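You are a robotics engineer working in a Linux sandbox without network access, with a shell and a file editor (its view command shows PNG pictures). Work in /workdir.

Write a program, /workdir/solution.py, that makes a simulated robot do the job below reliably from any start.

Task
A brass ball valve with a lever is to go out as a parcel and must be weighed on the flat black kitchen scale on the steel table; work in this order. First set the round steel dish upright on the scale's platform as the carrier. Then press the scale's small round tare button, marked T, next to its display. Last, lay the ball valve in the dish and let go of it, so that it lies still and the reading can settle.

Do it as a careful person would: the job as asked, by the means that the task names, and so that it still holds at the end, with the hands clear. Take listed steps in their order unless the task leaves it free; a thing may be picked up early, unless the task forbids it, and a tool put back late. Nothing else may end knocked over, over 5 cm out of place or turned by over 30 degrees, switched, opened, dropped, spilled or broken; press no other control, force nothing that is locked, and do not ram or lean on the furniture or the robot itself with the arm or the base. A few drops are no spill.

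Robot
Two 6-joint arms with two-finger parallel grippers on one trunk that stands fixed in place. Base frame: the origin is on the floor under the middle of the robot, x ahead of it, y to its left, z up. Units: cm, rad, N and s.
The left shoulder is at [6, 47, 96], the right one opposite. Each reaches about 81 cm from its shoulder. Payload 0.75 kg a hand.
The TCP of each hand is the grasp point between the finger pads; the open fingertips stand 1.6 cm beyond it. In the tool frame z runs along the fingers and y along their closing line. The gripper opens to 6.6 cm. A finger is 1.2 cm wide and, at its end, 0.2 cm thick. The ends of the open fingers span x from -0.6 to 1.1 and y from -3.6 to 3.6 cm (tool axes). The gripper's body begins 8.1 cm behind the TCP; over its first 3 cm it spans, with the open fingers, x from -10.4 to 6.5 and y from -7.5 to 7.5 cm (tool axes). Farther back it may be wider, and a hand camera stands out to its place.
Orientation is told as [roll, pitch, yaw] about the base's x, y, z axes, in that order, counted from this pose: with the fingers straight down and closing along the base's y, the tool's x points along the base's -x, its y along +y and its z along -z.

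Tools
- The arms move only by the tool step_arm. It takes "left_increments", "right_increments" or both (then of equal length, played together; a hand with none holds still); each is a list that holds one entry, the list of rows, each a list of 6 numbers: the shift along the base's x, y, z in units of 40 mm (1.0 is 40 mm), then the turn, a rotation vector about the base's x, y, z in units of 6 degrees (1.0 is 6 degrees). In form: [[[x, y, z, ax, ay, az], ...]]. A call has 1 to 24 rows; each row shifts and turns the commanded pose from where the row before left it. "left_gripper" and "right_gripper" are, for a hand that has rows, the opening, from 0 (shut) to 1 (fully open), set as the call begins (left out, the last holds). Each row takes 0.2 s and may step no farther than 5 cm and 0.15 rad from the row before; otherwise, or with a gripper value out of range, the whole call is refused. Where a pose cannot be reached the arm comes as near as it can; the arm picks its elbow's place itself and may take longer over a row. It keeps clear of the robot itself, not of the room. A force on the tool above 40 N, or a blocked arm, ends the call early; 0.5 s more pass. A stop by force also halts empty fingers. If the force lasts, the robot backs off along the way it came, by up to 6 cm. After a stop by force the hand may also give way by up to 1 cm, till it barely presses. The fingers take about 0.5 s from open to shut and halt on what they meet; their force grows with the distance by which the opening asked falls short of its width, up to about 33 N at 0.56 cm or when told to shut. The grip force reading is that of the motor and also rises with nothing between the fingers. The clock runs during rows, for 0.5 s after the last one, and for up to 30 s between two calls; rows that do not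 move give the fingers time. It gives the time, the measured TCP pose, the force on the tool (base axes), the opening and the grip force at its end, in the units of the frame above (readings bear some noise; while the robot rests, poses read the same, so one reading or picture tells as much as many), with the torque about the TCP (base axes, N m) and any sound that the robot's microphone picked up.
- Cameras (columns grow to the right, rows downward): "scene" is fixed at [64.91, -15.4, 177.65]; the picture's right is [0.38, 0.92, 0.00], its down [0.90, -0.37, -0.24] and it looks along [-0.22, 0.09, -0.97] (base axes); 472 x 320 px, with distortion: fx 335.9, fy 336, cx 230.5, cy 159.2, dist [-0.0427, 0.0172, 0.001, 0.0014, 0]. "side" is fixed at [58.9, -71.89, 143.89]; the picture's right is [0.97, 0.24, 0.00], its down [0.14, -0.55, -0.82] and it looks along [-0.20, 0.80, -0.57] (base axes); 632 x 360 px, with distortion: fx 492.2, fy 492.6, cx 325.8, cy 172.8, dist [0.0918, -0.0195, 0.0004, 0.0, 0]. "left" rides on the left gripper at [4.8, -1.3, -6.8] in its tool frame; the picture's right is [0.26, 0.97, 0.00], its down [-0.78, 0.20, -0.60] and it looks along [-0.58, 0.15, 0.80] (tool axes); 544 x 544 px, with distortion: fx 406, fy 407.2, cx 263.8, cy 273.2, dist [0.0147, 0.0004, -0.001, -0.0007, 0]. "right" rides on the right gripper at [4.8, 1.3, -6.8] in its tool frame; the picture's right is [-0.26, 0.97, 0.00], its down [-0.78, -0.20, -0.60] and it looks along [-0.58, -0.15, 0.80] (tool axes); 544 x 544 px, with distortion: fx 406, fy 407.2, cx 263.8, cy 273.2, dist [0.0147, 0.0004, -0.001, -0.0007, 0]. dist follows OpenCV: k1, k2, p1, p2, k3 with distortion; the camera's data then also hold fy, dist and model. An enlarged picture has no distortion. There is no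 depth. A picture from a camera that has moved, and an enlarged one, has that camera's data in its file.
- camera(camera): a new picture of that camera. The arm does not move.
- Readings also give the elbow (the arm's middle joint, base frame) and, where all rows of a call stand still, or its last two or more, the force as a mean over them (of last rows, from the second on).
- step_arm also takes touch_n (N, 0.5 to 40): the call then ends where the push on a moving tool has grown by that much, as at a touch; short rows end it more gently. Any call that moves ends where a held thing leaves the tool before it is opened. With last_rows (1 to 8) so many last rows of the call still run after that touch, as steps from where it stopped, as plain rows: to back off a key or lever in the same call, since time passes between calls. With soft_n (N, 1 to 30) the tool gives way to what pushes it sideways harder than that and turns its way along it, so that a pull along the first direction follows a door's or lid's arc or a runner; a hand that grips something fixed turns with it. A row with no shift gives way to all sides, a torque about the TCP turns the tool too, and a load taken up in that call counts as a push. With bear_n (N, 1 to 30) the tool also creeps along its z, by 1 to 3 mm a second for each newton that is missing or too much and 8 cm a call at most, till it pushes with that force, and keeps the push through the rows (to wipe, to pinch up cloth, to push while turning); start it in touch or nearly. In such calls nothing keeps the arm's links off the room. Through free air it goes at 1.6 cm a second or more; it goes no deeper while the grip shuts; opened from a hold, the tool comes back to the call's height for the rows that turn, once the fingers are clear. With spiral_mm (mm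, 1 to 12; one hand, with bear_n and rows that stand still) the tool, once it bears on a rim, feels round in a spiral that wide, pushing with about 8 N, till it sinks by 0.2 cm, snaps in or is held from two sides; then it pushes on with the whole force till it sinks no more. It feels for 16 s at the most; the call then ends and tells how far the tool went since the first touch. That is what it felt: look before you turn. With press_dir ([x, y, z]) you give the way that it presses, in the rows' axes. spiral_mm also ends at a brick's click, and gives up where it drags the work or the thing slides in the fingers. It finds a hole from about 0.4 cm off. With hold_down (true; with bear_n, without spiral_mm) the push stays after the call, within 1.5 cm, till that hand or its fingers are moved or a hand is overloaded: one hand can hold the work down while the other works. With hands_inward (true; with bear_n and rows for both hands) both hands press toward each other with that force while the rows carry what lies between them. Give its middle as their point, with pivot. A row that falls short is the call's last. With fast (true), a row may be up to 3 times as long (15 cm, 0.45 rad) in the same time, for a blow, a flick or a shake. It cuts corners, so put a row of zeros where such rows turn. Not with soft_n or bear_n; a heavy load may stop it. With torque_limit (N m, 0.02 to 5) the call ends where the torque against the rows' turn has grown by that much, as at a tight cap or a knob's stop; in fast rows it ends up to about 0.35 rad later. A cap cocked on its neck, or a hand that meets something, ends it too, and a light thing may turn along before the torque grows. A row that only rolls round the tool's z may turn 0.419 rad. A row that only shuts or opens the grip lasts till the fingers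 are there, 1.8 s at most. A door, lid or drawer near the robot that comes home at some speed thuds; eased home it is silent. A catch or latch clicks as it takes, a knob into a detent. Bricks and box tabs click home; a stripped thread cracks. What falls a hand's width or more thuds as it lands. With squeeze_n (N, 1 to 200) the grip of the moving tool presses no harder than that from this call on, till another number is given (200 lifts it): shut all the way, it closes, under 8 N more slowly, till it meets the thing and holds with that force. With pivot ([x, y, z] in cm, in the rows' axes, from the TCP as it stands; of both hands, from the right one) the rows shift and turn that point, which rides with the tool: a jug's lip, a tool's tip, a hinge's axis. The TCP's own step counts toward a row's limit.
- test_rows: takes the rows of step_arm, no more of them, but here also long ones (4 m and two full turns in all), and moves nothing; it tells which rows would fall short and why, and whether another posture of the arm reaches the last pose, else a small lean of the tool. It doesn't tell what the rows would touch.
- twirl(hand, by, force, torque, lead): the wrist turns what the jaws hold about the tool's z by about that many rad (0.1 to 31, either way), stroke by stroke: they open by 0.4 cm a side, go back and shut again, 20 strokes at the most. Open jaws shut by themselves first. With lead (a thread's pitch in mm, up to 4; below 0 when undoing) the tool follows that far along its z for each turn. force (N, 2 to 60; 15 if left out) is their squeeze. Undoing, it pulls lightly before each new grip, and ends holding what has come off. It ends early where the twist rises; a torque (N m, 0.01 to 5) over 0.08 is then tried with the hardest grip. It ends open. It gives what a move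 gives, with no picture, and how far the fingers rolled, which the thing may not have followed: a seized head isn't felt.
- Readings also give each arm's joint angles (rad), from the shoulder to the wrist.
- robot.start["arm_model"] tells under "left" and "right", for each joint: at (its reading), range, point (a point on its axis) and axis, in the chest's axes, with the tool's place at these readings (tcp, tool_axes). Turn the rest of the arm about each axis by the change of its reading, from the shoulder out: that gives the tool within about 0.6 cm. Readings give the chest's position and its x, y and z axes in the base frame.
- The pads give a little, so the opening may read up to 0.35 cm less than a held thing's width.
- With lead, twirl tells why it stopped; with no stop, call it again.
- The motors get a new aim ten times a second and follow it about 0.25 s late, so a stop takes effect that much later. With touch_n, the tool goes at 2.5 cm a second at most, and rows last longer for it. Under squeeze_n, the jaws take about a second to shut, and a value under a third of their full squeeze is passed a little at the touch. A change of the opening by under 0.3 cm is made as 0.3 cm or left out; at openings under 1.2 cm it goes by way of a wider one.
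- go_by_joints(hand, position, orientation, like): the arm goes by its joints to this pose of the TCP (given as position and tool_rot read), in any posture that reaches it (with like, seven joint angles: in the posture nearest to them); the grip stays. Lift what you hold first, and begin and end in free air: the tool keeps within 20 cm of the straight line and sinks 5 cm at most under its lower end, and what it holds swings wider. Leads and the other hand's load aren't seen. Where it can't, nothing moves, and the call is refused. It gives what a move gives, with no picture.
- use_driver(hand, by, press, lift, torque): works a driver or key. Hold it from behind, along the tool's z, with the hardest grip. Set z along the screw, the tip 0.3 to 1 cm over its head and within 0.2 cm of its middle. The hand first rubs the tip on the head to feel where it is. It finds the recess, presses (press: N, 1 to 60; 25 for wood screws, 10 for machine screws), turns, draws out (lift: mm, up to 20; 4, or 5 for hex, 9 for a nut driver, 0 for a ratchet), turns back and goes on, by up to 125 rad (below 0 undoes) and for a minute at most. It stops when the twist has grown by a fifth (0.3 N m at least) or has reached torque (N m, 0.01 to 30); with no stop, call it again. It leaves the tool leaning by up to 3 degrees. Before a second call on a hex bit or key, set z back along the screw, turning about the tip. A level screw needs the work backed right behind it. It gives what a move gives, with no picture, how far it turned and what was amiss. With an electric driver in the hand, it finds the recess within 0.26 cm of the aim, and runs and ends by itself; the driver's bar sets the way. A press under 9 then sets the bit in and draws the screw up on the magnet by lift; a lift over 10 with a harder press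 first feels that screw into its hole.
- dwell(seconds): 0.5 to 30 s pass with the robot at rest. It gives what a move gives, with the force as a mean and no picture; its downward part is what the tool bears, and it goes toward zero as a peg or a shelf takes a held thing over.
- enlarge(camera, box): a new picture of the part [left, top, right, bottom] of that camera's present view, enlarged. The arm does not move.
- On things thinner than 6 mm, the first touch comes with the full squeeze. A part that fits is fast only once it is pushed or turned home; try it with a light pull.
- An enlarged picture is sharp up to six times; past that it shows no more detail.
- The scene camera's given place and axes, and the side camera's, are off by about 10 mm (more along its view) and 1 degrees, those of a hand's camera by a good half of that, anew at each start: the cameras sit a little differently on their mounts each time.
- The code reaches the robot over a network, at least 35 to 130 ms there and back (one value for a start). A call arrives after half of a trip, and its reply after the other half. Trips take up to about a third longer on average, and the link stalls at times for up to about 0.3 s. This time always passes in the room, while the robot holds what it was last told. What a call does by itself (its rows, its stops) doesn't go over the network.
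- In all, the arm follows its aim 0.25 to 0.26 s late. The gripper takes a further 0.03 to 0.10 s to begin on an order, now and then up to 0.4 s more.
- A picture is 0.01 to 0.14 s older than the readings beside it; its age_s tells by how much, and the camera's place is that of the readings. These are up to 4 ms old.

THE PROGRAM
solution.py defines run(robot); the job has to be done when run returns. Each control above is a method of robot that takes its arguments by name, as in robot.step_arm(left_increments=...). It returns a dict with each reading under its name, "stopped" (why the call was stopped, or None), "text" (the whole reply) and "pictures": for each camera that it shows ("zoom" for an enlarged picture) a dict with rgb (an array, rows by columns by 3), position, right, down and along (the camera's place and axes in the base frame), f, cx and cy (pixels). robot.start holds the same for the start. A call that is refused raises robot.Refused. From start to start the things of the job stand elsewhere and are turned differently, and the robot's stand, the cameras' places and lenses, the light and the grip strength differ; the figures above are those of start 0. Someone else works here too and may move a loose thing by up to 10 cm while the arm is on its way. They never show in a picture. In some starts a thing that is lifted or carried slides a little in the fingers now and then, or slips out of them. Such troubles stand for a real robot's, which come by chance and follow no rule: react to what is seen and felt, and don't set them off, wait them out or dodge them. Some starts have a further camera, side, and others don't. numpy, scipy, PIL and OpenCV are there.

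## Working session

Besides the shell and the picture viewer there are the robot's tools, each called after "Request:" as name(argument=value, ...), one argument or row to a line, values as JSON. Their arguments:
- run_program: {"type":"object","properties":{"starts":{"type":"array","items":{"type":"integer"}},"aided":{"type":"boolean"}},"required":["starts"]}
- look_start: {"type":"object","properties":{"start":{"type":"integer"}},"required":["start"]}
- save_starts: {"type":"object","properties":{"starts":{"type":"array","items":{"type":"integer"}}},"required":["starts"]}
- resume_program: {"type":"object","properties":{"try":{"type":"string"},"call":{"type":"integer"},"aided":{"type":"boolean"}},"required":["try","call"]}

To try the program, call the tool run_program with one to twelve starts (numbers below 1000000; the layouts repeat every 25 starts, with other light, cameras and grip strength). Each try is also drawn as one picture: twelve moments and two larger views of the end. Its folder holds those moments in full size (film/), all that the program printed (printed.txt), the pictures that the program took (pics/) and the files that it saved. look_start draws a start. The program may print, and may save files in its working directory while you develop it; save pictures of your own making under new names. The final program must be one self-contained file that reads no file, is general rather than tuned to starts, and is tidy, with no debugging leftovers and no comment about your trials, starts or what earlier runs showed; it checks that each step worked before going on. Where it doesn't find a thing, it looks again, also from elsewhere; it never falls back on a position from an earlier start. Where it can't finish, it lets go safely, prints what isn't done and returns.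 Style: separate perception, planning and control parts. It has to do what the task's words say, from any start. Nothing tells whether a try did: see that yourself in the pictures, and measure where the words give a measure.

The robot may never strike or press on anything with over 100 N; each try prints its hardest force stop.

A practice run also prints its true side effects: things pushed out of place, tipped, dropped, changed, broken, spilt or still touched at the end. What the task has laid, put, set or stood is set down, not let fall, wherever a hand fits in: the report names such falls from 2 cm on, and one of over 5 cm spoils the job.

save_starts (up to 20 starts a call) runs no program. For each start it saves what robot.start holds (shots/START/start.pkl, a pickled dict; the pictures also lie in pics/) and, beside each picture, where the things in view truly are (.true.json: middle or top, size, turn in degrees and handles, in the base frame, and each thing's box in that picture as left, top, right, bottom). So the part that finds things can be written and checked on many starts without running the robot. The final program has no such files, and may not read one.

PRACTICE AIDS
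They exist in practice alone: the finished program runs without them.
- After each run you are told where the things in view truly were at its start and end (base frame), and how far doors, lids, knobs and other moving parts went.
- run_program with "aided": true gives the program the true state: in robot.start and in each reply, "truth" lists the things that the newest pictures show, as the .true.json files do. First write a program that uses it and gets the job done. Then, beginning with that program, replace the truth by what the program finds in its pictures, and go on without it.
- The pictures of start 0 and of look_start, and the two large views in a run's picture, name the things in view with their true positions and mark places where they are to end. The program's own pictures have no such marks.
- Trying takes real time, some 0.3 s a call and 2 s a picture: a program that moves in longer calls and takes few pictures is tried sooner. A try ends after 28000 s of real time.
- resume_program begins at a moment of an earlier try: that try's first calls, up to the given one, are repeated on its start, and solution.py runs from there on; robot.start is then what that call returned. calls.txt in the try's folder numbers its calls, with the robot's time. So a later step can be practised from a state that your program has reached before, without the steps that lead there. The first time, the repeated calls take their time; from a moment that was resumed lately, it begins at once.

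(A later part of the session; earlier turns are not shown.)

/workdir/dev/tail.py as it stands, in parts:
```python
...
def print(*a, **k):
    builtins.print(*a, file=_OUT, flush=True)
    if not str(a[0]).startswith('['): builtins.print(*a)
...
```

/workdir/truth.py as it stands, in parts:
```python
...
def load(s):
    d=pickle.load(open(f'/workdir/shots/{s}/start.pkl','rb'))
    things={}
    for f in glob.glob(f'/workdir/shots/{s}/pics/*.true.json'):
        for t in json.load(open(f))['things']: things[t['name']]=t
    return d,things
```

```bash
cd /workdir && cat dev/tail.py | head -80; python - <<'E'
import pickle
L=pickle.load(open('runs/012_start119/log.pkl','rb'))
print(type(L),len(L)); 
e=L[110]; print(type(e), e if not isinstance(e,dict) else list(e.keys()))
E
```

```text
# ---- development tail
import pickle, time, traceback, functools
np.set_printoptions(precision=2, suppress=True, linewidth=200)
_LOG = []
_OUT = open('trace.txt', 'w')
import builtins
def print(*a, **k):
    builtins.print(*a, file=_OUT, flush=True)
    if not str(a[0]).startswith('['): builtins.print(*a)
_TRUTH = {}
class _Spy:
    def __init__(s, robot):
        s.r = robot; s.start = robot.start; s.Refused = robot.Refused; s.state = robot.start; s.n = 0
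        for t in robot.start.get('truth', []): _TRUTH[t['name']] = t
    def __getattr__(s, name):
        f = getattr(s.r, name)
        def call(**k):
            r = f(**k); s.n += 1
            if 'left_position' in r: s.state = r
            for t in r.get('truth', []): _TRUTH[t['name']] = t
            job = _JOB[0] if _JOB else None
            _LOG.append((name, dict(r, args=k, n=s.n, state={a: b for a, b in s.state.items() if a not in ('pictures', 'truth')},
                skew=job and {h: a.skew.copy() for h, a in job.arms.items()}, mounts=job and dict(job.scout.eyes.mounts), fixed=job and dict(job.scout.eyes.fixed), load=job and job.load and vars(job.load[1]), world=job and dict(vars(job.world)), aim=job and {h: a.aim.copy() for h, a in job.arms.items()})))
            if 'out of reach' in r.get('text', ''): print('   !! out of reach at call', s.n)
            if r.get('stopped'): print('[ !! stopped at call', s.n, r['stopped'][:90], 'stretch', ['%.1f' % a.stretch(a.measured()) for a in job.arms.values()])
            if r.get('heard'): print('   !! heard', s.n, r['heard'])
            return r
        return call
_JOB = []
def _ps(T):
    return 'None' if T is None else '%s yaw %.0f tilt %.0f' % (origin(T), heading(T) / DEG, np.arccos(np.clip(abs(T[2, 2]), 0, 1)) / DEG)
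_NAMES = {'valve': 'ball valve', 'dish': 'steel parts dish', 'scale': 'kitchen scale', 'bottle': 'washing-up liquid'}
def _ts(name):
    t = _TRUTH.get(_NAMES.get(name))
    return '' if not t else '| true %s yaw %s tilt %s' % (t.get('centre'), t.get('yaw'), t.get('tilt'))
def _fmt(a):
    if isinstance(a, Arm): return a.hand
    if isinstance(a, Grip): return 'Grip(%s at %s lean %.0f askew %.0f open %.1f)' % (a.name, origin(a.take), np.arccos(-a.take[2, 2]) / DEG, rotation_between(a.hold, a.take)[2] / DEG, a.opening)
    if isinstance(a, Transfer): return 'Transfer(%s %s to %s final %s cost %.1f)' % (a.hand, _fmt(a.grip), _ps(a.place), a.final, a.cost)
    if isinstance(a, Spin): return 'Spin(%s %s -> %s lean %.0f cost %.1f)' % (a.hand, origin(a.path[1] @ inverse(FINGERTIP)), origin(a.path[-1] @ inverse(FINGERTIP)), np.arccos(-a.path[0][2, 2]) / DEG, a.cost)
    if isinstance(a, Sighting): return 'Sighting(%s cam %s score %.2f)' % (_ps(a.pose), a.camera_turn / DEG, a.score)
    if isinstance(a, np.ndarray) and a.shape == (4, 4): return _ps(a)
    if isinstance(a, (list, tuple)) or isinstance(a, np.ndarray) and a.ndim == 3: return '%d..' % len(a) + _fmt(a[-1])
    if isinstance(a, View): return 'view'
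    if isinstance(a, float): return '%.2f' % a
    return str(a)[:90]
def _trace(cls, name, before=False, extra=None):
    f = getattr(cls, name, None)
    if f is None: return
    @functools.wraps(f)
    def g(self, *a, **k):
        spy = _JOB[0].robot
        if before: print('[%d %.0fs] > %s(%s)' % (spy.n, spy.state['clock'], name, ', '.join(map(_fmt, a))))
        t = time.process_time()
        try: r = f(self, *a, **k)
        except Setback:
            if not before: print('[%d %.0fs]   %s(%s) RAISED %s' % (spy.n, spy.state['clock'], name, ', '.join(map(_fmt, a)), _ts(a[0]) if a and isinstance(a[0], str) else ''))
            raise
        if not before: print('[%d %.0fs]   %s(%s) -> %s (%.1fs) %s' % (spy.n, spy.state['clock'], name, ', '.join(map(_fmt, a)), _fmt(r), time.process_time() - t, extra(self, a, r) if extra else ''))
        return r
    setattr(cls, name, g)
for _n in ('survey', 'calibrate', 'search', 'inspect'): _trace(Scout, _n, True)
for _n in ('take', 'put', 'tare', 'spin', 'set_down'): _trace(Job, _n, True)
_trace(Scout, 'sight', extra=lambda s, a, r: _ts(a[0]))
_trace(Scout, 'note_bottle', extra=lambda s, a, r: _ps(s.world.bottle) + _ts('bottle') + ' skew ' + str({h: x.skew / DEG for h, x in s.arms.items()}))
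_trace(Job, 'plan_handling'); _trace(Scout, 'display_is_zero')
_trace(Scout, 'follow', extra=lambda s, a, r: _ps(getattr(s.world, a[0])) + _ts(a[0]))
_trace(Arm, 'move', extra=lambda s, a, r: '%s err %s F %s w %.2f' % (s.hand, origin(s.pose()) - origin(a[0][-1]), s.state[s.hand + '_contact_force'], s.width()) + (_ts(_JOB[0].load[1].name) if _JOB[0].load else ''))
_trace(Arm, 'feel_down', extra=lambda s, a, r: '%s F %s w %.2f' % (_ps(s.pose()), s.state[s.hand + '_contact_force'], s.width()))
_so = Arm.set_opening
def _set_opening(s, o):
    n = s.robot.n; _so(s, o)
    if s.robot.n > n: print('[%d]   opening %s %.1f w %.2f %s' % (s.robot.n, s.hand, o, s.width(), _ts(_JOB[0].load[1].name) if _JOB[0].load else ''))
Arm.set_opening = _set_opening
_EXTRA_
def run(robot):
    spy = _Spy(robot)
    try:
<class 'list'> 168
<class 'tuple'> ('step_arm', {'stopped': None, 'text': "clock: 203.5\nleft_position: [38.86, 13.0, 90.1]\nleft_tool_rot: [-0.002, -0.019, 0.159]\nleft_contact_force: [-5.7, 5.3, -0.4]\nleft_wrist_torque: [-0.12, -0.17, 0.02]\nleft_gripper_width: 0.0\nleft_gripper_force: 26.1\nleft_joint angles: [0.808, 0.466, 0.0, 1.447, -0.016, 1.216, 0.972]\nleft_elbow: [19.0, 33.4, 120.12]\nright_position: [28.96, -33.02, 110.51]\nright_tool_rot: [0.021, -0.019, 0.028]\nright_contact_force: [-0.8, -0.7, -0.7]\nright_wrist_torque: [0.01, -0.07, 0.01]\nright_gripper_width: 6.55\nright_gripper_force: 0.1\nright_joint angles: [0.539, -0.305, 0.0, 1.74, 0.01, 1.681, 0.511]\nright_elbow: [3.1, -48.71, 126.4]\nleft joints allow a turn about the tool's z of: [4.014, -2.094]\nchest position: [-0.01, -0.0, 96.0]\nchest axes: [[1.0, 0.0, 0.0], [0.0, 1.0, 0.0], [0.0, 0.0, 1.0]]", 'clock': 203.5, 'left_position': [38.86, 13.0, 90.1], 'left_tool_rot': [-0.002, -0.019, 0.159], 'left_contact_force':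 [-5.7, 5.3, -0.4], 'left_wrist_torque': [-0.12, -0.17, 0.02], 'left_gripper_width': 0.0, 'left_gripper_force': 26.1, 'left_joint angles': [0.808, 0.466, 0.0, 1.447, -0.016, 1.216, 0.972], 'left_elbow': [19.0, 33.4, 120.12], 'right_position': [28.96, -33.02, 110.51], 'right_tool_rot': [0.021, -0.019, 0.028], 'right_contact_force': [-0.8, -0.7, -0.7], 'right_wrist_torque': [0.01, -0.07, 0.01], 'right_gripper_width': 6.55, 'right_gripper_force': 0.1, 'right_joint angles': [0.539, -0.305, 0.0, 1.74, 0.01, 1.681, 0.511], 'right_elbow': [3.1, -48.71, 126.4], "left joints allow a turn about the tool's z of": [4.014, -2.094], 'chest position': [-0.01, -0.0, 96.0], 'chest axes': [[1.0, 0.0, 0.0], [0.0, 1.0, 0.0], [0.0, 0.0, 1.0]], 'truth': [{'name': 'steel parts dish', 'centre': [54.4, 23.8, 88.9], 'size': [15.0, 14.6, 4.2], 'yaw': -150.0, 'tilt': 0, 'foot_top_z': [86.8, 91.0]}, {'name': 'kitchen scale pan', 'top': [53.8, 23.8, 86.8], 'size': [14.6, 14.0], 'yaw': -90.0}, {'name': 'kitchen scale tare button', 'centre': [43.4, 18.3, 86.9], 'handles': [[43.4, 18.3, 87.1]], 'moves': 'slides', 'axis': [0.0, 0.0, -1.0], 'now': -0.0, 'shut_open': [0.0, 0.2]}, {'name': 'ball valve', 'centre': [41.3, 13.7, 86.8], 'size': [8.5, 3.4, 4.4], 'yaw': 10.0, 'tilt': 72, 'foot_top_z': [84.5, 89.2]}, {'name': 'ball valve lever', 'centre': [42.4, 16.4, 87.6], 'handles': [[43.8, 16.9, 87.6]], 'moves': 'turns', 'axis': [0.16, -0.94, -0.3], 'pivot': [40.9, 15.8, 87.5], 'now': 0.0, 'shut_open': [90.0, 0.0]}, {'name': 'kitchen scale', 'centre': [52.0, 23.8, 85.9], 'size': [17.0, 22.0, 1.8], 'yaw': -90.0, 'tilt': 0, 'foot_top_z': [85.0, 86.8]}, {'name': 'safety goggles', 'centre': [44.0, -48.0, 88.7], 'size': [16.4, 15.9, 7.6], 'yaw': -70.0, 'tilt': 1, 'foot_top_z': [84.9, 92.6]}, {'name': 'stirring rod',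 'centre': [50.0, -36.5, 85.3], 'size': [25.0, 0.7, 0.7], 'yaw': 4.0, 'tilt': 0, 'foot_top_z': [85.0, 85.7]}, {'name': 'lab beaker', 'centre': [59.8, -50.0, 89.7], 'size': [7.5, 7.1, 9.5], 'yaw': 0.0, 'tilt': 0, 'foot_top_z': [85.0, 94.5]}], 'pictures': {}, 'args': {'left_increments': [[[-0.007079423245263783, 0.0074234380096975805, -0.11163468977621349, 0.06500580144154562, 0.06199332185453267, 5.9532744558386936e-18]]]}, 'n': 111, 'state': {'stopped': None, 'text': "clock: 203.5\nleft_position: [38.86, 13.0, 90.1]\nleft_tool_rot: [-0.002, -0.019, 0.159]\nleft_contact_force: [-5.7, 5.3, -0.4]\nleft_wrist_torque: [-0.12, -0.17, 0.02]\nleft_gripper_width: 0.0\nleft_gripper_force: 26.1\nleft_joint angles: [0.808, 0.466, 0.0, 1.447, -0.016, 1.216, 0.972]\nleft_elbow: [19.0, 33.4, 120.12]\nright_position: [28.96, -33.02, 110.51]\nright_tool_rot: [0.021, -0.019, 0.028]\nright_contact_force: [-0.8, -0.7, -0.7]\nright_wrist_torque: [0.01, -0.07, 0.01]\nright_gripper_width: 6.55\nright_gripper_force: 0.1\nright_joint angles: [0.539, -0.305, 0.0, 1.74, 0.01, 1.681, 0.511]\nright_elbow: [3.1, -48.71, 126.4]\nleft joints allow a turn about the tool's z of: [4.014, -2.094]\nchest position: [-0.01, -0.0, 96.0]\nchest axes: [[1.0, 0.0, 0.0], [0.0, 1.0, 0.0], [0.0, 0.0, 1.0]]", 'clock': 203.5, 'left_position': [38.86, 13.0, 90.1], 'left_tool_rot': [-0.002, -0.019, 0.159], 'left_contact_force': [-5.7, 5.3, -0.4], 'left_wrist_torque': [-0.12, -0.17, 0.02], 'left_gripper_width': 0.0, 'left_gripper_force': 26.1, 'left_joint angles': [0.808, 0.466, 0.0, 1.447, -0.016, 1.216, 0.972], 'left_elbow': [19.0, 33.4, 120.12], 'right_position': [28.96, -33.02, 110.51], 'right_tool_rot': [0.021, -0.019, 0.028], 'right_contact_force': [-0.8, -0.7, -0.7], 'right_wrist_torque': [0.01, -0.07, 0.01], 'right_gripper_width':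 6.55, 'right_gripper_force': 0.1, 'right_joint angles': [0.539, -0.305, 0.0, 1.74, 0.01, 1.681, 0.511], 'right_elbow': [3.1, -48.71, 126.4], "left joints allow a turn about the tool's z of": [4.014, -2.094], 'chest position': [-0.01, -0.0, 96.0], 'chest axes': [[1.0, 0.0, 0.0], [0.0, 1.0, 0.0], [0.0, 0.0, 1.0]]}, 'skew': {'left': array([-0.00737075,  0.01215233, -0.01391979]), 'right': array([-0.01349366,  0.00800251, -0.02626519])}, 'mounts': {'left': array([[ 2.66675444e-01, -7.76240646e-01, -5.71257094e-01,
         4.12778756e+00],
       [ 9.63774734e-01,  2.17694987e-01,  1.54101120e-01,
        -1.04333208e+00],
       [ 4.74025239e-03, -5.91658138e-01,  8.06175029e-01,
        -6.19686019e+00],
       [ 0.00000000e+00,  0.00000000e+00,  0.00000000e+00,
         1.00000000e+00]]), 'right': array([[-2.59866829e-01, -7.77045216e-01, -5.73297448e-01,
         4.99072790e+00],
       [ 9.65640388e-01, -2.10836602e-01, -1.51942648e-01,
         8.58793715e-01],
       [-2.80577768e-03, -5.93084024e-01,  8.05135683e-01,
        -6.94261516e+00],
       [ 0.00000000e+00,  0.00000000e+00,  0.00000000e+00,
         1.00000000e+00]])}, 'fixed': {'scene': array([[ 9.99981768e-01, -1.23784352e-03,  5.91020543e-03,
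        -2.28569477e+00],
       [ 1.22407764e-03,  9.99996531e-01,  2.33221988e-03,
        -1.12584120e+00],
       [-5.91307185e-03, -2.32494281e-03,  9.99979815e-01,
         1.80575174e+00],
       [ 0.00000000e+00,  0.00000000e+00,  0.00000000e+00,
         1.00000000e+00]]), 'side': array([[ 9.99944078e-01,  1.03969574e-02, -1.93481321e-03,
        -2.15817907e-01],
       [-1.03987299e-02,  9.99945519e-01, -9.08274196e-04,
         1.04634858e+00],
       [ 1.92526451e-03,  9.28343004e-04,  9.99997716e-01,
        -3.77511323e-01],
       [ 0.00000000e+00,  0.00000000e+00,  0.00000000e+00,
         1.00000000e+00]])}, 'load': {'name': 'valve', 'take': array([[-1.0000000e+00,  0.0000000e+00,  1.2246468e-16, -2.7000000e+00],
       [ 0.0000000e+00,  1.0000000e+00,  0.0000000e+00,  0.0000000e+00],
       [-1.2246468e-16,  0.0000000e+00, -1.0000000e+00,  6.0000000e-01],
       [ 0.0000000e+00,  0.0000000e+00,  0.0000000e+00,  1.0000000e+00]]), 'lift': array([[-1.0000000e+00,  0.0000000e+00,  1.2246468e-16, -2.7000000e+00],
       [ 0.0000000e+00,  1.0000000e+00,  0.0000000e+00,  0.0000000e+00],
       [-1.2246468e-16,  0.0000000e+00, -1.0000000e+00,  6.0000000e-01],
       [ 0.0000000e+00,  0.0000000e+00,  0.0000000e+00,  1.0000000e+00]]), 'hold': array([[-1.0000000e+00,  0.0000000e+00,  1.2246468e-16, -2.7000000e+00],
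       [ 0.0000000e+00,  1.0000000e+00,  0.0000000e+00,  0.0000000e+00],
       [-1.2246468e-16,  0.0000000e+00, -1.0000000e+00,  6.0000000e-01],
       [ 0.0000000e+00,  0.0000000e+00,  0.0000000e+00,  1.0000000e+00]]), 'opening': 5.0, 'width': (2.1, 3.8), 'doubt': np.float64(0.7999999999999998)}, 'world': {'table': np.float64(84.82572181702865), 'scale': array([[ 9.99992041e-01,  3.98970508e-03,  0.00000000e+00,
         5.19490656e+01],
       [-3.98970508e-03,  9.99992041e-01,  0.00000000e+00,
         2.37332451e+01],
       [ 0.00000000e+00,  0.00000000e+00,  1.00000000e+00,
         8.68294216e+01],
       [ 0.00000000e+00,  0.00000000e+00,  0.00000000e+00,
         1.00000000e+00]]), 'dish': array([[ 1.        ,  0.        ,  0.        , 54.48952448],
       [ 0.        ,  1.        ,  0.        , 23.74431148],
       [ 0.        ,  0.        ,  1.        , 86.67318856],
       [ 0.        ,  0.        ,  0.        ,  1.        ]]), 'valve': array([[ 9.89604853e-01, -1.91132314e-02, -1.42537430e-01,
         4.16284053e+01],
       [ 1.43813194e-01,  1.31521636e-01,  9.80826093e-01,
         1.34225519e+01],
       [ 0.00000000e+00, -9.91129025e-01,  1.32903184e-01,
         8.65032005e+01],
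       [ 0.00000000e+00,  0.00000000e+00,  0.00000000e+00,
         1.00000000e+00]]), 'bottle': array([[ -0.17364818,  -0.98480775,   0.        ,  72.4       ],
       [  0.98480775,  -0.17364818,   0.        , -19.8       ],
       [  0.        ,   0.        ,   1.        ,  84.82572182],
       [  0.        ,   0.        ,   0.        ,   1.        ]]), 'proven_top': (array([ 33.22207023, -12.6776068 ]), array([66.43761195, 32.28415099]))}, 'aim': {'left': array([[-9.87287411e-01, -1.58276944e-01,  1.45594053e-02,
         3.88416823e+01],
       [-1.58171192e-01,  9.87378019e-01,  8.15613748e-03,
         1.30196938e+01],
       [-1.56665652e-02,  5.74957337e-03, -9.99860741e-01,
         8.96534612e+01],
       [ 0.00000000e+00,  0.00000000e+00,  0.00000000e+00,
         1.00000000e+00]]), 'right': array([[-9.99281868e-01, -2.92851734e-02,  2.40442785e-02,
         2.88742357e+01],
       [-2.89462298e-02,  9.99478308e-01,  1.43257774e-02,
        -3.30010710e+01],
       [-2.44512677e-02,  1.36194984e-02, -9.99608246e-01,
         1.10124547e+02],
       [ 0.00000000e+00,  0.00000000e+00,  0.00000000e+00,
         1.00000000e+00]])}})
```

```bash
cd /workdir && cat > dev/calls.py <<'E'
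import pickle,sys,numpy as np
np.set_printoptions(precision=2,suppress=True,linewidth=200)
L=pickle.load(open(f'/workdir/runs/{sys.argv[1]}/log.pkl','rb')); h=sys.argv[2]; thing=sys.argv[3]
for rg in sys.argv[4:]:
    a,b=map(int,rg.split('-'))
    for name,r in L[a-1:b]:
        s=r['state']; t={x['name']:x for x in r.get('truth',[])}
        v=[x for n,x in t.items() if n.endswith(thing)]
        rows=r['args'].get(h+'_increments',[[]])[0]
        print(r['n'],name,len(rows),'t',s['clock'],s[h+'_position'],'w',s[h+'_gripper_width'],'gf',s[h+'_gripper_force'],'F',s[h+'_contact_force'],(v[0]['centre'],v[0].get('yaw'),v[0].get('tilt')) if v else '',(r.get('stopped') or '')[:50],r.get('heard') or '')
    print()
E
python dev/calls.py 012_start119 left valve 91-96 108-112 124-129 141-145 158-163; python dev/calls.py 012_start112 right valve 75-79 92-94; grep -l "left the tool" runs/*/trace.txt
```

```text
91 step_arm 6 t 166.2 [39.34, 6.39, 87.54] w 4.99 gf 0.0 F [3.0, -4.2, 6.7] ([42.0, 7.3, 87.2], 15.0, 0)  
92 step_arm 4 t 167.8 [39.28, 6.4, 87.34] w 2.57 gf 32.9 F [5.8, -8.6, 8.4] ([41.8, 7.3, 87.3], 15.0, 4)  
93 step_arm 6 t 169.6 [39.24, 6.59, 89.91] w 2.57 gf 32.9 F [-1.8, 2.5, -11.7] ([41.8, 7.5, 89.9], 16.0, 4)  
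94 step_arm 20 t 172.5 [42.0, 13.64, 94.89] w 0.0 gf 24.9 F [3.3, -2.9, 1.6] ([41.5, 13.9, 86.8], 8.0, 71) stopped in row 8 (left hand): the held thing left  
95 step_arm 1 t 173.3 [42.02, 13.66, 94.88] w 0.0 gf 25.0 F [-1.3, 2.5, 2.5] ([41.5, 13.9, 86.8], 8.0, 71)  
96 step_arm 4 t 174.9 [42.03, 13.65, 94.87] w 4.95 gf 0.0 F [-5.2, 4.5, -0.2] ([41.5, 13.9, 86.8], 8.0, 71)  

108 step_arm 6 t 199.0 [38.98, 12.91, 87.11] w 4.95 gf 0.0 F [3.0, -2.9, 6.7] ([41.5, 13.9, 86.8], 8.0, 71)  
109 step_arm 4 t 200.6 [39.0, 12.82, 87.07] w 2.61 gf 32.9 F [3.7, -1.9, 7.3] ([41.5, 13.9, 86.9], 8.0, 69)  
110 step_arm 6 t 202.7 [38.87, 12.99, 90.1] w 0.0 gf 25.3 F [1.8, -1.9, 1.4] ([41.3, 13.7, 86.8], 10.0, 72) stopped in row 6 (left hand): the held thing left  
111 step_arm 1 t 203.5 [38.86, 13.0, 90.1] w 0.0 gf 26.1 F [-5.7, 5.3, -0.4] ([41.3, 13.7, 86.8], 10.0, 72)  
112 step_arm 4 t 206.2 [38.86, 13.0, 90.09] w 4.99 gf 0.1 F [1.7, -1.7, 0.7] ([41.3, 13.7, 86.8], 10.0, 72)  

124 step_arm 6 t 230.4 [38.65, 12.69, 87.15] w 4.99 gf 0.0 F [1.1, -1.1, 5.7] ([41.3, 13.7, 86.8], 10.0, 72)  
125 step_arm 4 t 232.0 [38.64, 12.58, 87.02] w 2.61 gf 33.5 F [6.2, -7.7, 7.6] ([41.3, 13.7, 86.9], 10.0, 70)  
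126 step_arm 6 t 234.7 [38.73, 12.72, 90.0] w 0.0 gf 24.6 F [2.2, -2.7, 0.7] ([41.0, 13.7, 86.8], 10.0, 72) stopped in row 6 (left hand): the held thing left  
127 step_arm 1 t 235.8 [38.71, 12.74, 89.99] w 0.0 gf 25.1 F [3.1, -3.3, 2.0] ([41.0, 13.7, 86.8], 10.0, 72) stopped in row 1 (left hand): the held thing left  
128 step_arm 1 t 236.6 [38.71, 12.74, 89.99] w 0.0 gf 25.1 F [2.3, -2.9, 1.7] ([41.0, 13.7, 86.8], 10.0, 72)  
129 step_arm 4 t 238.8 [38.7, 12.75, 89.97] w 4.99 gf 0.0 F [1.4, -3.0, 1.1] ([41.0, 13.7, 86.8], 10.0, 72)  

141 step_arm 6 t 263.1 [38.27, 12.79, 87.18] w 4.99 gf 0.1 F [4.2, -2.9, 6.4] ([41.0, 13.7, 86.8], 10.0, 72)  
142 step_arm 4 t 264.7 [38.17, 12.73, 87.07] w 2.57 gf 32.1 F [-6.1, 6.4, 1.8] ([40.8, 13.9, 87.0], 10.0, 68)  
143 step_arm 6 t 266.5 [38.4, 12.79, 89.33] w 2.57 gf 32.1 F [0.2, -1.3, -12.3] ([41.1, 13.9, 89.2], 11.0, 67)  
144 step_arm 19 t 271.1 [51.65, 23.18, 95.28] w 2.57 gf 32.3 F [-23.9, 10.9, -7.8] ([54.3, 24.2, 95.2], 10.0, 68)  
145 camera 0 t 271.1 [51.65, 23.18, 95.28] w 2.57 gf 32.3 F [-23.9, 10.9, -7.8] ([54.3, 24.2, 95.2], 10.0, 68)  

158 step_arm 2 t 284.8 [51.56, 23.31, 90.3] w 2.57 gf 32.5 F [1.6, -0.8, 2.9] ([54.2, 24.4, 90.2], 10.0, 68)  
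159 step_arm 2 t 285.8 [51.67, 23.26, 90.16] w 2.57 gf 32.9 F [10.9, -5.4, 10.2] ([54.3, 24.3, 90.1], 10.0, 68)  
160 step_arm 2 t 286.8 [51.59, 23.2, 89.94] w 2.57 gf 31.9 F [5.6, -3.5, 11.4] ([54.1, 24.3, 90.2], 10.0, 68)  
161 step_arm 1 t 287.6 [51.59, 23.19, 89.95] w 2.57 gf 32.5 F [6.5, -3.3, 0.4] ([54.2, 24.3, 90.2], 10.0, 68)  
162 step_arm 4 t 290.1 [51.58, 23.19, 89.95] w 4.95 gf 0.2 F [2.9, -1.9, 0.9] ([54.4, 25.1, 89.8], 12.0, 105)  
163 step_arm 10 t 292.6 [51.3, 23.36, 96.6] w 4.95 gf 0.1 F [-1.2, 1.9, -9.2] ([54.4, 25.1, 89.8], 12.0, 105)  

75 step_arm 6 t 143.2 [62.84, -13.49, 87.56] w 6.6 gf 0.1 F [-20.0, -12.9, 2.7] ([66.5, -14.1, 87.2], 12.0, 0)  
76 step_arm 4 t 145.0 [62.96, -13.5, 87.54] w 2.55 gf 32.9 F [-8.1, -5.5, 2.6] ([66.6, -14.1, 87.2], 12.0, 0)  
77 step_arm 6 t 147.3 [63.05, -13.66, 90.75] w 0.0 gf 22.8 F [0.7, -0.1, 0.4] ([66.3, -14.3, 87.2], 9.0, 0) stopped in row 6 (right hand): the held thing left 
78 step_arm 1 t 148.1 [63.04, -13.65, 90.74] w 0.0 gf 22.9 F [-8.8, -7.7, 1.3] ([66.3, -14.3, 87.2], 9.0, 0)  
79 step_arm 4 t 149.8 [63.05, -13.64, 90.74] w 6.6 gf 0.2 F [-14.2, -10.3, -0.1] ([66.3, -14.3, 87.2], 9.0, 0)  

92 step_arm 4 t 177.1 [62.6, -13.61, 87.64] w 2.55 gf 33.5 F [-21.6, -15.4, 0.7] ([66.4, -14.3, 87.2], 10.0, 0)  
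93 step_arm 6 t 179.0 [62.41, -13.7, 90.07] w 2.55 gf 32.8 F [-0.9, 1.5, -11.9] ([66.1, -14.3, 89.6], 10.0, 1)  
94 step_arm 24 t 184.6 [34.22, -2.78, 90.42] w 2.55 gf 32.5 F [-7.2, -23.7, -2.9] ([37.6, -5.9, 90.1], -29.0, 1)  

runs/010_start13/trace.txt
runs/011_start2/trace.txt
runs/012_start112/trace.txt
runs/012_start119/trace.txt
```

```bash
cd /workdir && cat > solution.py <<'E'
def run(robot):
    for i in range(14):
        r = robot.step_arm(left_increments=[[[0, 0, 0.09, 0, 0, 0]]])
        v = [t for t in r["truth"] if t["name"] == "ball valve"]
        print(i, r["clock"], r["left_position"], r["left_gripper_width"], r["left_gripper_force"],
              v and (v[0]["centre"], v[0]["yaw"], v[0]["tilt"], v[0]["foot_top_z"]), (r["stopped"] or "")[:50])
        if r["left_gripper_width"] < 0.5:
            break
E
```

```text
(no output)
```

Request:
resume_program(
  try="012_start119",
  call=109,
  aided=true,
)

```text
start 119: the program ran to its end; ended at 212 s after 14 calls; force stops 0; side effects: spare ball valve is still touched; picture: runs/013_start119/film.png
truly, at the start (base frame, cm): steel parts dish middle [40.7, -5.3, 87.1], turned -149.0 degrees; kitchen scale pan top [53.8, 23.8, 86.8], turned -90.0 degrees; kitchen scale tare button middle [43.4, 18.3, 86.9], slid to -0.0 (shut 0.0, open 0.2); ball valve middle [62.3, -4.4, 87.2], turned 37.0 degrees; kitchen scale middle [52.0, 23.8, 85.9], turned -90.0 degrees; ball valve lever middle [63.5, -3.5, 89.8], turned to 0.0 degrees (shut 90.0, open 0.0); stirring rod middle [50.0, -36.5, 85.3], turned 4.0 degrees; washing-up liquid middle [72.0, -20.2, 96.2], turned -90.0 degrees; safety goggles middle [44.0, -48.0, 88.7], turned -70.0 degrees
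truly, at the end (base frame, cm): steel parts dish middle [54.4, 23.9, 88.9], turned -151.0 degrees; kitchen scale pan top [53.8, 23.9, 86.8], turned -91.0 degrees; kitchen scale tare button middle [43.3, 18.5, 86.9], slid to -0.0 (shut 0.0, open 0.2); ball valve middle [40.9, 14.1, 88.5], turned 8.0 degrees; ball valve lever middle [42.3, 16.6, 89.3], turned to -0.0 degrees (shut 90.0, open 0.0); kitchen scale middle [52.0, 23.9, 85.9], turned -91.0 degrees; safety goggles middle [44.0, -48.0, 88.7], turned -70.0 degrees; stirring rod middle [50.0, -36.5, 85.3], turned 4.0 degrees; lab beaker middle [59.8, -50.0, 89.7], turned 0.0 degrees
truly, parts that move: kitchen scale tare button slides from 0 (shut) to 2 (open) mm: -0 at the start, -0 to 1.5 on the way, -0 at the end; ball valve lever turns from 90 (shut) to 0 (open) degrees: 0 at the start, 0 to 0 on the way, -0 at the end
0 201.4 [38.97, 12.82, 87.06] 2.61 33.4 ([41.5, 13.9, 86.9], 8.0, 69, [84.5, 89.3]) 
1 202.2 [38.85, 12.9, 87.08] 2.61 32.7 ([41.4, 13.9, 86.9], 7.0, 69, [84.5, 89.3]) 
2 203.0 [38.67, 12.95, 87.1] 2.61 33.1 ([41.2, 13.9, 86.9], 7.0, 68, [84.5, 89.4]) 
3 203.8 [38.42, 13.08, 87.14] 2.61 32.8 ([41.0, 14.0, 87.0], 7.0, 67, [84.6, 89.4]) 
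4 204.6 [38.38, 13.15, 87.31] 2.81 0.8 ([40.9, 14.1, 86.8], 6.0, 72, [84.5, 89.2]) 
5 205.4 [38.39, 13.1, 87.48] 2.61 32.6 ([40.9, 14.1, 87.1], 7.0, 67, [84.4, 89.7]) 
6 206.2 [38.4, 13.09, 87.65] 2.61 33.1 ([40.9, 14.1, 87.2], 7.0, 67, [84.4, 89.9]) 
7 207.1 [38.39, 13.1, 87.85] 2.61 33.4 ([40.9, 14.1, 87.4], 7.0, 67, [84.5, 90.2]) 
8 207.9 [38.38, 13.11, 88.06] 2.61 33.4 ([40.9, 14.1, 87.6], 8.0, 66, [84.7, 90.4]) 
9 208.7 [38.4, 13.13, 88.39] 2.61 32.9 ([40.9, 14.1, 87.8], 8.0, 66, [85.0, 90.7]) 
10 209.5 [38.41, 13.14, 88.43] 2.61 32.7 ([40.9, 14.1, 87.9], 8.0, 66, [85.0, 90.7]) 
11 210.3 [38.41, 13.14, 88.63] 2.61 33.6 ([40.9, 14.1, 88.0], 8.0, 65, [85.0, 91.0]) 
12 211.1 [38.39, 13.12, 88.97] 2.57 33.4 ([40.9, 14.1, 88.3], 8.0, 65, [85.1, 91.5]) 
13 211.9 [38.41, 13.15, 89.26] 2.57 32.8 ([40.9, 14.1, 88.5], 8.0, 64, [85.1, 91.8])
```

```bash
cd /workdir; sed -n 1,290p src/b_perception.py
```

```text
# ===================================================================================== Perception
# A model is fitted with eight numbers: a turn of the camera about its pivot (3), and the thing's
# shift (3), turn about the vertical and roll about its own x. Each has a spread that tells how
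# far it may be off; a spread of nought holds it fixed.

def spreads(camera=0.0, level=0.0, height=0.0, yaw=0.0, roll=0.0):
    return np.array([camera, camera, camera, level, level, height, yaw, roll])


def displaced(pose, change):
    upright = turn("z", change[..., 6]) @ shift(*-origin(pose)) @ pose @ turn("x", change[..., 7])
    upright[..., :3, 3] = origin(pose) + change[..., 3:6]
    return upright


@dataclass
class Sighting:
    pose: np.ndarray
    camera_turn: np.ndarray
    score: float


class View:
    """A picture without distortion, and where its camera is."""

    def __init__(self, picture):
        self.focal = np.array([picture["f"], picture.get("fy", picture["f"])], float)
        self.centre = np.array([picture["cx"], picture["cy"]], float)
        lens = np.array([[self.focal[0], 0, self.centre[0]],
                         [0, self.focal[1], self.centre[1]], [0, 0, 1]])
        self.size = picture["rgb"].shape[1::-1]
        distortion = np.array(picture.get("dist", np.zeros(5)), float)
        maps = cv2.initUndistortRectifyMap(lens, distortion, None, lens, self.size, cv2.CV_32FC1)
        self.rgb = cv2.remap(np.asarray(picture["rgb"], np.float32), *maps, cv2.INTER_LINEAR,
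                             borderMode=cv2.BORDER_REPLICATE)
        self.clear = np.pad(np.ones((self.size[1] - 6, self.size[0] - 6), np.uint8), 3)
        u, _, v = np.linalg.svd(np.array([picture[k] for k in ("right", "down", "along")]).T)
        self.pose = shift(*picture["position"])
        self.pose[:3, :3] = u @ v
        self.pivot = origin(self.pose).copy()
        grey = cv2.GaussianBlur(self.rgb.mean(2), (0, 0), 0.8)
        self.slope = np.stack(np.gradient(grey)[::-1], -1)

    def relative(self, pose, change):
        """The thing's pose in the camera's frame, with both changed."""
        return inverse(twisted(self.pose, change[..., :3], self.pivot)) @ displaced(pose, change)

    def pinhole(self, points):
        return self.centre + self.focal * points[..., :2] / np.maximum(points[..., 2:], 0.3)

    def pixels(self, points):
        return self.pinhole(apply(inverse(self.pose), points))

    def on_level(self, pixels, height):
        """Where the rays through these pixels meet a level plane."""
        flat = (np.asarray(pixels) - self.centre) / self.focal
        rays = np.concatenate([flat, np.ones_like(flat[..., :1])], -1) @ self.pose[:3, :3].T
        eye = origin(self.pose)
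        return eye + rays * (height - eye[2]) / np.minimum(rays[..., 2:], -0.02)

    def pixels_per_cm(self, point):
        return self.focal[0] / max(apply(inverse(self.pose), point)[2], 3.0)

    def lookup(self, image, pixels):
        """The image's values at the nearest pixels."""
        column = np.clip(pixels[..., 0] + 0.5, 0, self.size[0] - 1).astype(int)
        row = np.clip(pixels[..., 1] + 0.5, 0, self.size[1] - 1).astype(int)
        return image[row, column]

    def shows(self, points):
        return self.lookup(self.clear, self.pixels(points)) > 0

    def covered(self, points):
        """A copy in which what lies behind the hull of these points is left out of all fits."""
        view = copy.copy(self)
        view.clear = self.clear.copy()
        hull = cv2.convexHull(self.pixels(points).clip(-9e3, 9e3).astype(np.int32))
        cv2.fillConvexPoly(view.clear, hull, 0)
        cv2.polylines(view.clear, [hull], True, 0, 9)
        return view

    def tints(self):
        """Green over blue and red over green, as logarithms and without the colour cast."""
        log = np.log(cv2.GaussianBlur(self.rgb, (0, 0), 0.7) + 12)
        tints = np.stack([log[..., 1] - log[..., 2], log[..., 0] - log[..., 1]])
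        neutral = (self.rgb.max(2) < 245) & (self.rgb.min(2) > 60) & (tints[0] < 0.4)
        if neutral.sum() > 100:
            tints -= np.median(tints[:, neutral], 1)[:, None, None]
        return tints


def solve(residuals, change, spread, steps):
    """A Gauss-Newton step on a batched residual function, with the spreads as a prior."""
    free = np.flatnonzero(spread)
    probes = np.tile(change, (len(free) + 1, 1))
    probes[np.arange(1, len(probes)), free] += steps[free]
    values = residuals(probes)
    slopes = (values[1:] - values[0]) / steps[free, None]
    prior = spread[free] ** -2.0
    result = change.copy()
    result[free] -= np.linalg.solve(slopes @ slopes.T + np.diag(prior),
                                    slopes @ values[0] + prior * change[free])
    return result


class Outline:
    """Edges as points and tangents; a side of 1 is brighter on the right hand, 0 is unknown."""

    def __init__(self, *curves):
        self.points = np.concatenate([(c[1:] + c[:-1]) / 2 for c, _ in curves])
        tangents = np.concatenate([np.diff(c, axis=0) for c, _ in curves])
        self.tangents = tangents / np.linalg.norm(tangents, axis=1, keepdims=True)
        self.sides = np.concatenate([np.full(len(c) - 1, side) for c, side in curves])

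    def project(self, view, relative, stride=1):
        """Pixels and unit normals of the points."""
        pixels = view.pinhole(apply(relative, self.points[::stride]))
        along = view.pinhole(apply(relative, (self.points + 0.02 * self.tangents)[::stride]))
        along -= pixels
        along /= np.linalg.norm(along, axis=-1, keepdims=True) + 1e-9
        return pixels, along[..., ::-1] * (-1, 1)

    def edges(self, view, relative, span):
        """For each point the best edge within span pixels: where, its normal, seen, found."""
        pixels, normals = self.project(view, relative)
        offsets = np.arange(-span - 0.5, span + 0.6, 0.5)
        probes = (pixels[:, None] + offsets[:, None] * normals[:, None]).astype(np.float32)
        slope = cv2.remap(view.slope, probes[..., 0], probes[..., 1], cv2.INTER_LINEAR)
        across = (slope * normals[:, None]).sum(-1)
        strength = np.where(self.sides[:, None], across * self.sides[:, None], abs(across))
        strength *= abs(across) > 0.85 * np.linalg.norm(slope, axis=-1)
        before, middle, after = strength[:, :-2], strength[:, 1:-1], strength[:, 2:]
        peaks = middle * ((middle >= before) & (middle >= after) & (middle > 1.5))
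        merit = np.sqrt(peaks) * np.exp(-0.5 * (offsets[1:-1] / span) ** 2)
        best = np.arange(len(pixels)), merit.argmax(1)
        bend = np.minimum(before[best] - 2 * middle[best] + after[best], -1e-6)
        offset = offsets[1 + best[1]] + (0.25 * (before[best] - after[best]) / bend).clip(-.3, .3)
        seen = view.lookup(view.clear, pixels) > 0
        places = pixels + offset[:, None] * normals
        return places, normals, seen, seen & (merit[best] > 0)

    def refine(self, view, pose, change, spread, span, least=0.45):
        """Draw the outline onto the picture's edges; gives the change and how well it lies.

        The score suffers where less than the share least of the outline is in view.
        """
        while True:
            places, normals, seen, found = self.edges(view, view.relative(pose, change), span)
            if found.sum() < 12:
                return change, 0.0

            def misses(changes):
                pixels = view.pinhole(apply(view.relative(pose, changes), self.points[found]))
                return ((pixels - places[found]) * normals[found]).sum(-1)

            if span <= 1.5:
                close = np.exp(-0.5 * misses(change) ** 2).sum()
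                return change, close / max(seen.sum(), least * len(seen))
            for _ in range(2):
                noise = np.hypot(0.3 * span, misses(change)) * np.sqrt(found.sum() / 40)
                change = solve(lambda c: misses(c) / noise, change, spread, np.full(8, 1e-4))
            span = max(1.5, 0.72 * span)

    def promising(self, view, pose, changes, tolerance, count):
        """Those of the changes that best line the outline up with the picture's blurred edges."""
        slope = view.slope / np.sqrt((view.slope ** 2).sum(-1, keepdims=True) + 16)
        slope = slope * view.clear[..., None]
        x, y = slope[..., 0], slope[..., 1]
        field = cv2.GaussianBlur(np.dstack([x * x - y * y, 2 * x * y, x * x + y * y]),
                                 (0, 0), tolerance)
        field = field[..., :2] / (field[..., 2:] + 0.25 / tolerance)
        field = np.where(view.clear[..., None], field, 0)
        stride = max(1, len(self.points) // 56)
        merits, places = [], []
        for part in np.array_split(changes, len(changes) // 4000 + 1):
            pixels, normals = self.project(view, view.relative(pose, part), stride)
            x, y, here = normals[..., 0], normals[..., 1], view.lookup(field, pixels)
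            seen = np.maximum(view.lookup(view.clear, pixels).mean(-1), 0.7)
            merits.append((here[..., 0] * (x * x - y * y) + here[..., 1] * 2 * x * y).mean(-1) / seen)
            places.append(pixels[:, ::12].astype(np.float32))
        merits, places = np.concatenate(merits), np.concatenate(places)
        chosen = []
        for index in np.argsort(-merits)[:600]:
            if all(abs(places[index] - places[other]).max() > tolerance for other in chosen):
                chosen.append(index)
                if len(chosen) == count:
                    break
        return changes[chosen]

    def fit(self, view, pose, spread, samples=12000, tolerance=0.8, least=0.45):
        """The best fit near a pose; tolerance (cm) is how closely the search has to hit it."""
        span = float(np.clip(tolerance * view.pixels_per_cm(origin(pose)), 2.5, 16))
        changes = spread * np.random.default_rng(0).uniform(-2, 2, (samples, 8))
        seeds = self.promising(view, pose, changes, 0.7 * span, 14)
        fits = [self.refine(view, pose, seed, spread, 1.5 * span, least)
                for seed in (np.zeros(8), *seeds)]
        change, score = max(fits, key=lambda fit: fit[1] - 0.004 * (
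            (fit[0] / np.maximum(spread, 1e-6)) ** 2).sum())
        return Sighting(displaced(pose, change), change[:3], score)


def circle(centre, radius, count):
    angle = np.linspace(0, 2 * np.pi, count + 1)
    return centre + radius * np.stack([np.cos(angle), np.sin(angle), 0 * angle], -1)


def line(first, second, count):
    return np.linspace(first, second, count + 1)


def rounded_box(centre, half, radius, step):
    """The sides and corners of a level box, counter-clockwise, as separate curves."""
    signs = np.array([(1, 1, 0), (-1, 1, 0), (-1, -1, 0), (1, -1, 0)])
    hubs = centre + signs * (half[0] - radius, half[1] - radius, 0)
    arcs = [circle(hub, radius, 20)[5 * i:5 * i + 6] for i, hub in enumerate(hubs)]
    ends = [(arcs[i - 1][-1], arcs[i][0]) for i in range(4)]
    sides = [line(a, b, int(np.linalg.norm(a - b) / step)) for a, b in ends]
    return sides + (arcs if radius else [])


def scale_outline(eye=None):
    """The scale's top; given the eye (scale frame), without edges that show their flank."""
    rim = rounded_box(np.zeros(3), SCALE_HALF, 2.0, 0.45)
    if eye is not None:
        rim = [c for c in rim if np.cross(c[-1] - c[0], eye - c[0])[2] > -np.linalg.norm(c[-1] - c[0])]
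    window = rounded_box(np.array(DISPLAY), DISPLAY_HALF, 0.0, 0.25)
    return Outline(*[(curve, 1) for curve in rim], *[(curve, -1) for curve in window])


def dish_outline(eye):
    """The dish's rim, and as much of its floor's edge as the eye (dish frame) sees over the rim."""
    floor = circle((0, 0, DISH_FLOOR_HEIGHT), DISH_FLOOR, 90)
    over_rim = floor + (eye - floor) * (DISH_HEIGHT - DISH_FLOOR_HEIGHT) / (eye[2] - DISH_FLOOR_HEIGHT)
    seen = np.flatnonzero(np.linalg.norm(over_rim[:-1, :2], axis=1) < DISH_RIM - 0.3)
    return Outline((circle((0, 0, DISH_HEIGHT), DISH_RIM, 110), 0),
                   *[(floor[i:i + 2], 0) for i in seen])


def finger_outline(opening):
    """The edges of both fingers that the hand's camera sees against the room (tool frame)."""
    curves = []
    for side, corners in zip((1, -1), finger_corners(opening, (0.0, 0.3, 2.6, 4.0))):
        curves += [(line(corners[1, 1, 1], corners[2, 1, 1], 23), side),
                   (line(corners[0, 0, 0] + (0.15, 0, 0), corners[0, 1, 0] - (0.15, 0, 0), 12), side),
                   (line(corners[3, 0, 0], corners[1, 0, 0], 25), side)]
    return Outline(*curves)


def rings(*sections, sides=12):
    """Points round the x axis, for sections given as place and radius."""
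    angle = np.arange(sides) * 2 * np.pi / sides
    return np.concatenate([np.stack([x + 0 * angle, radius * np.sin(angle), radius * np.cos(angle)], -1)
                           for x, radius in sections])


def slab(outline, low, high):
    """A level plate with this half outline, mirrored in y."""
    return np.array([(x, side * y, z) for x, y in outline for side in (-1, 1) for z in (low, high)])


# The valve's convex parts (two nuts, body, stem, lever, grip), each with its tone in brass_tones.
VALVE_PARTS = (
    (rings((-VALVE_HALF, 1.38), (-4.1, 1.53), (-1.72, 1.53), sides=6), 1.0),
    (rings((1.72, 1.53), (4.1, 1.53), (VALVE_HALF, 1.38), sides=6), 1.0),
    (rings((-1.72, 1.15), (-0.6, VALVE_RADIUS), (0.6, VALVE_RADIUS), (1.72, 1.15)), 0.0),
    (rings((1.5, 0.75), (2.7, 0.75), (3.45, 0.5), sides=8)[:, ::-1], 0.0),
    (slab(((0.0, 0.7), (1.63, 0.7)), 2.7, 2.9), 0.0),
    (slab(((1.63, 0.81), (3.55, 0.81), (4.1, 0.57), (4.35, 0.2)), 2.95, 3.45), 1.6),
)


def ramp(values, low, high):
    return np.clip((values - low) / (high - low), 0, 1)


def brass_tones(view):
    """About 1 on brass, 1.6 on the lever's yellow grip and 0 elsewhere."""
    yellow, red = view.tints()
    yellow = yellow - 1.5 * np.maximum(red - 0.3, 0)
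    return (ramp(yellow, 0.12, 0.28) + 0.6 * ramp(yellow, 0.44, 0.58)).astype(np.float32)


class ValvePatch:
    """The part of a picture round a guessed place, compared with renderings of the valve."""
    SIZE, PIXELS_PER_CM = 256, 14.0

    def __init__(self, view, tones, place):
        self.view = view
```

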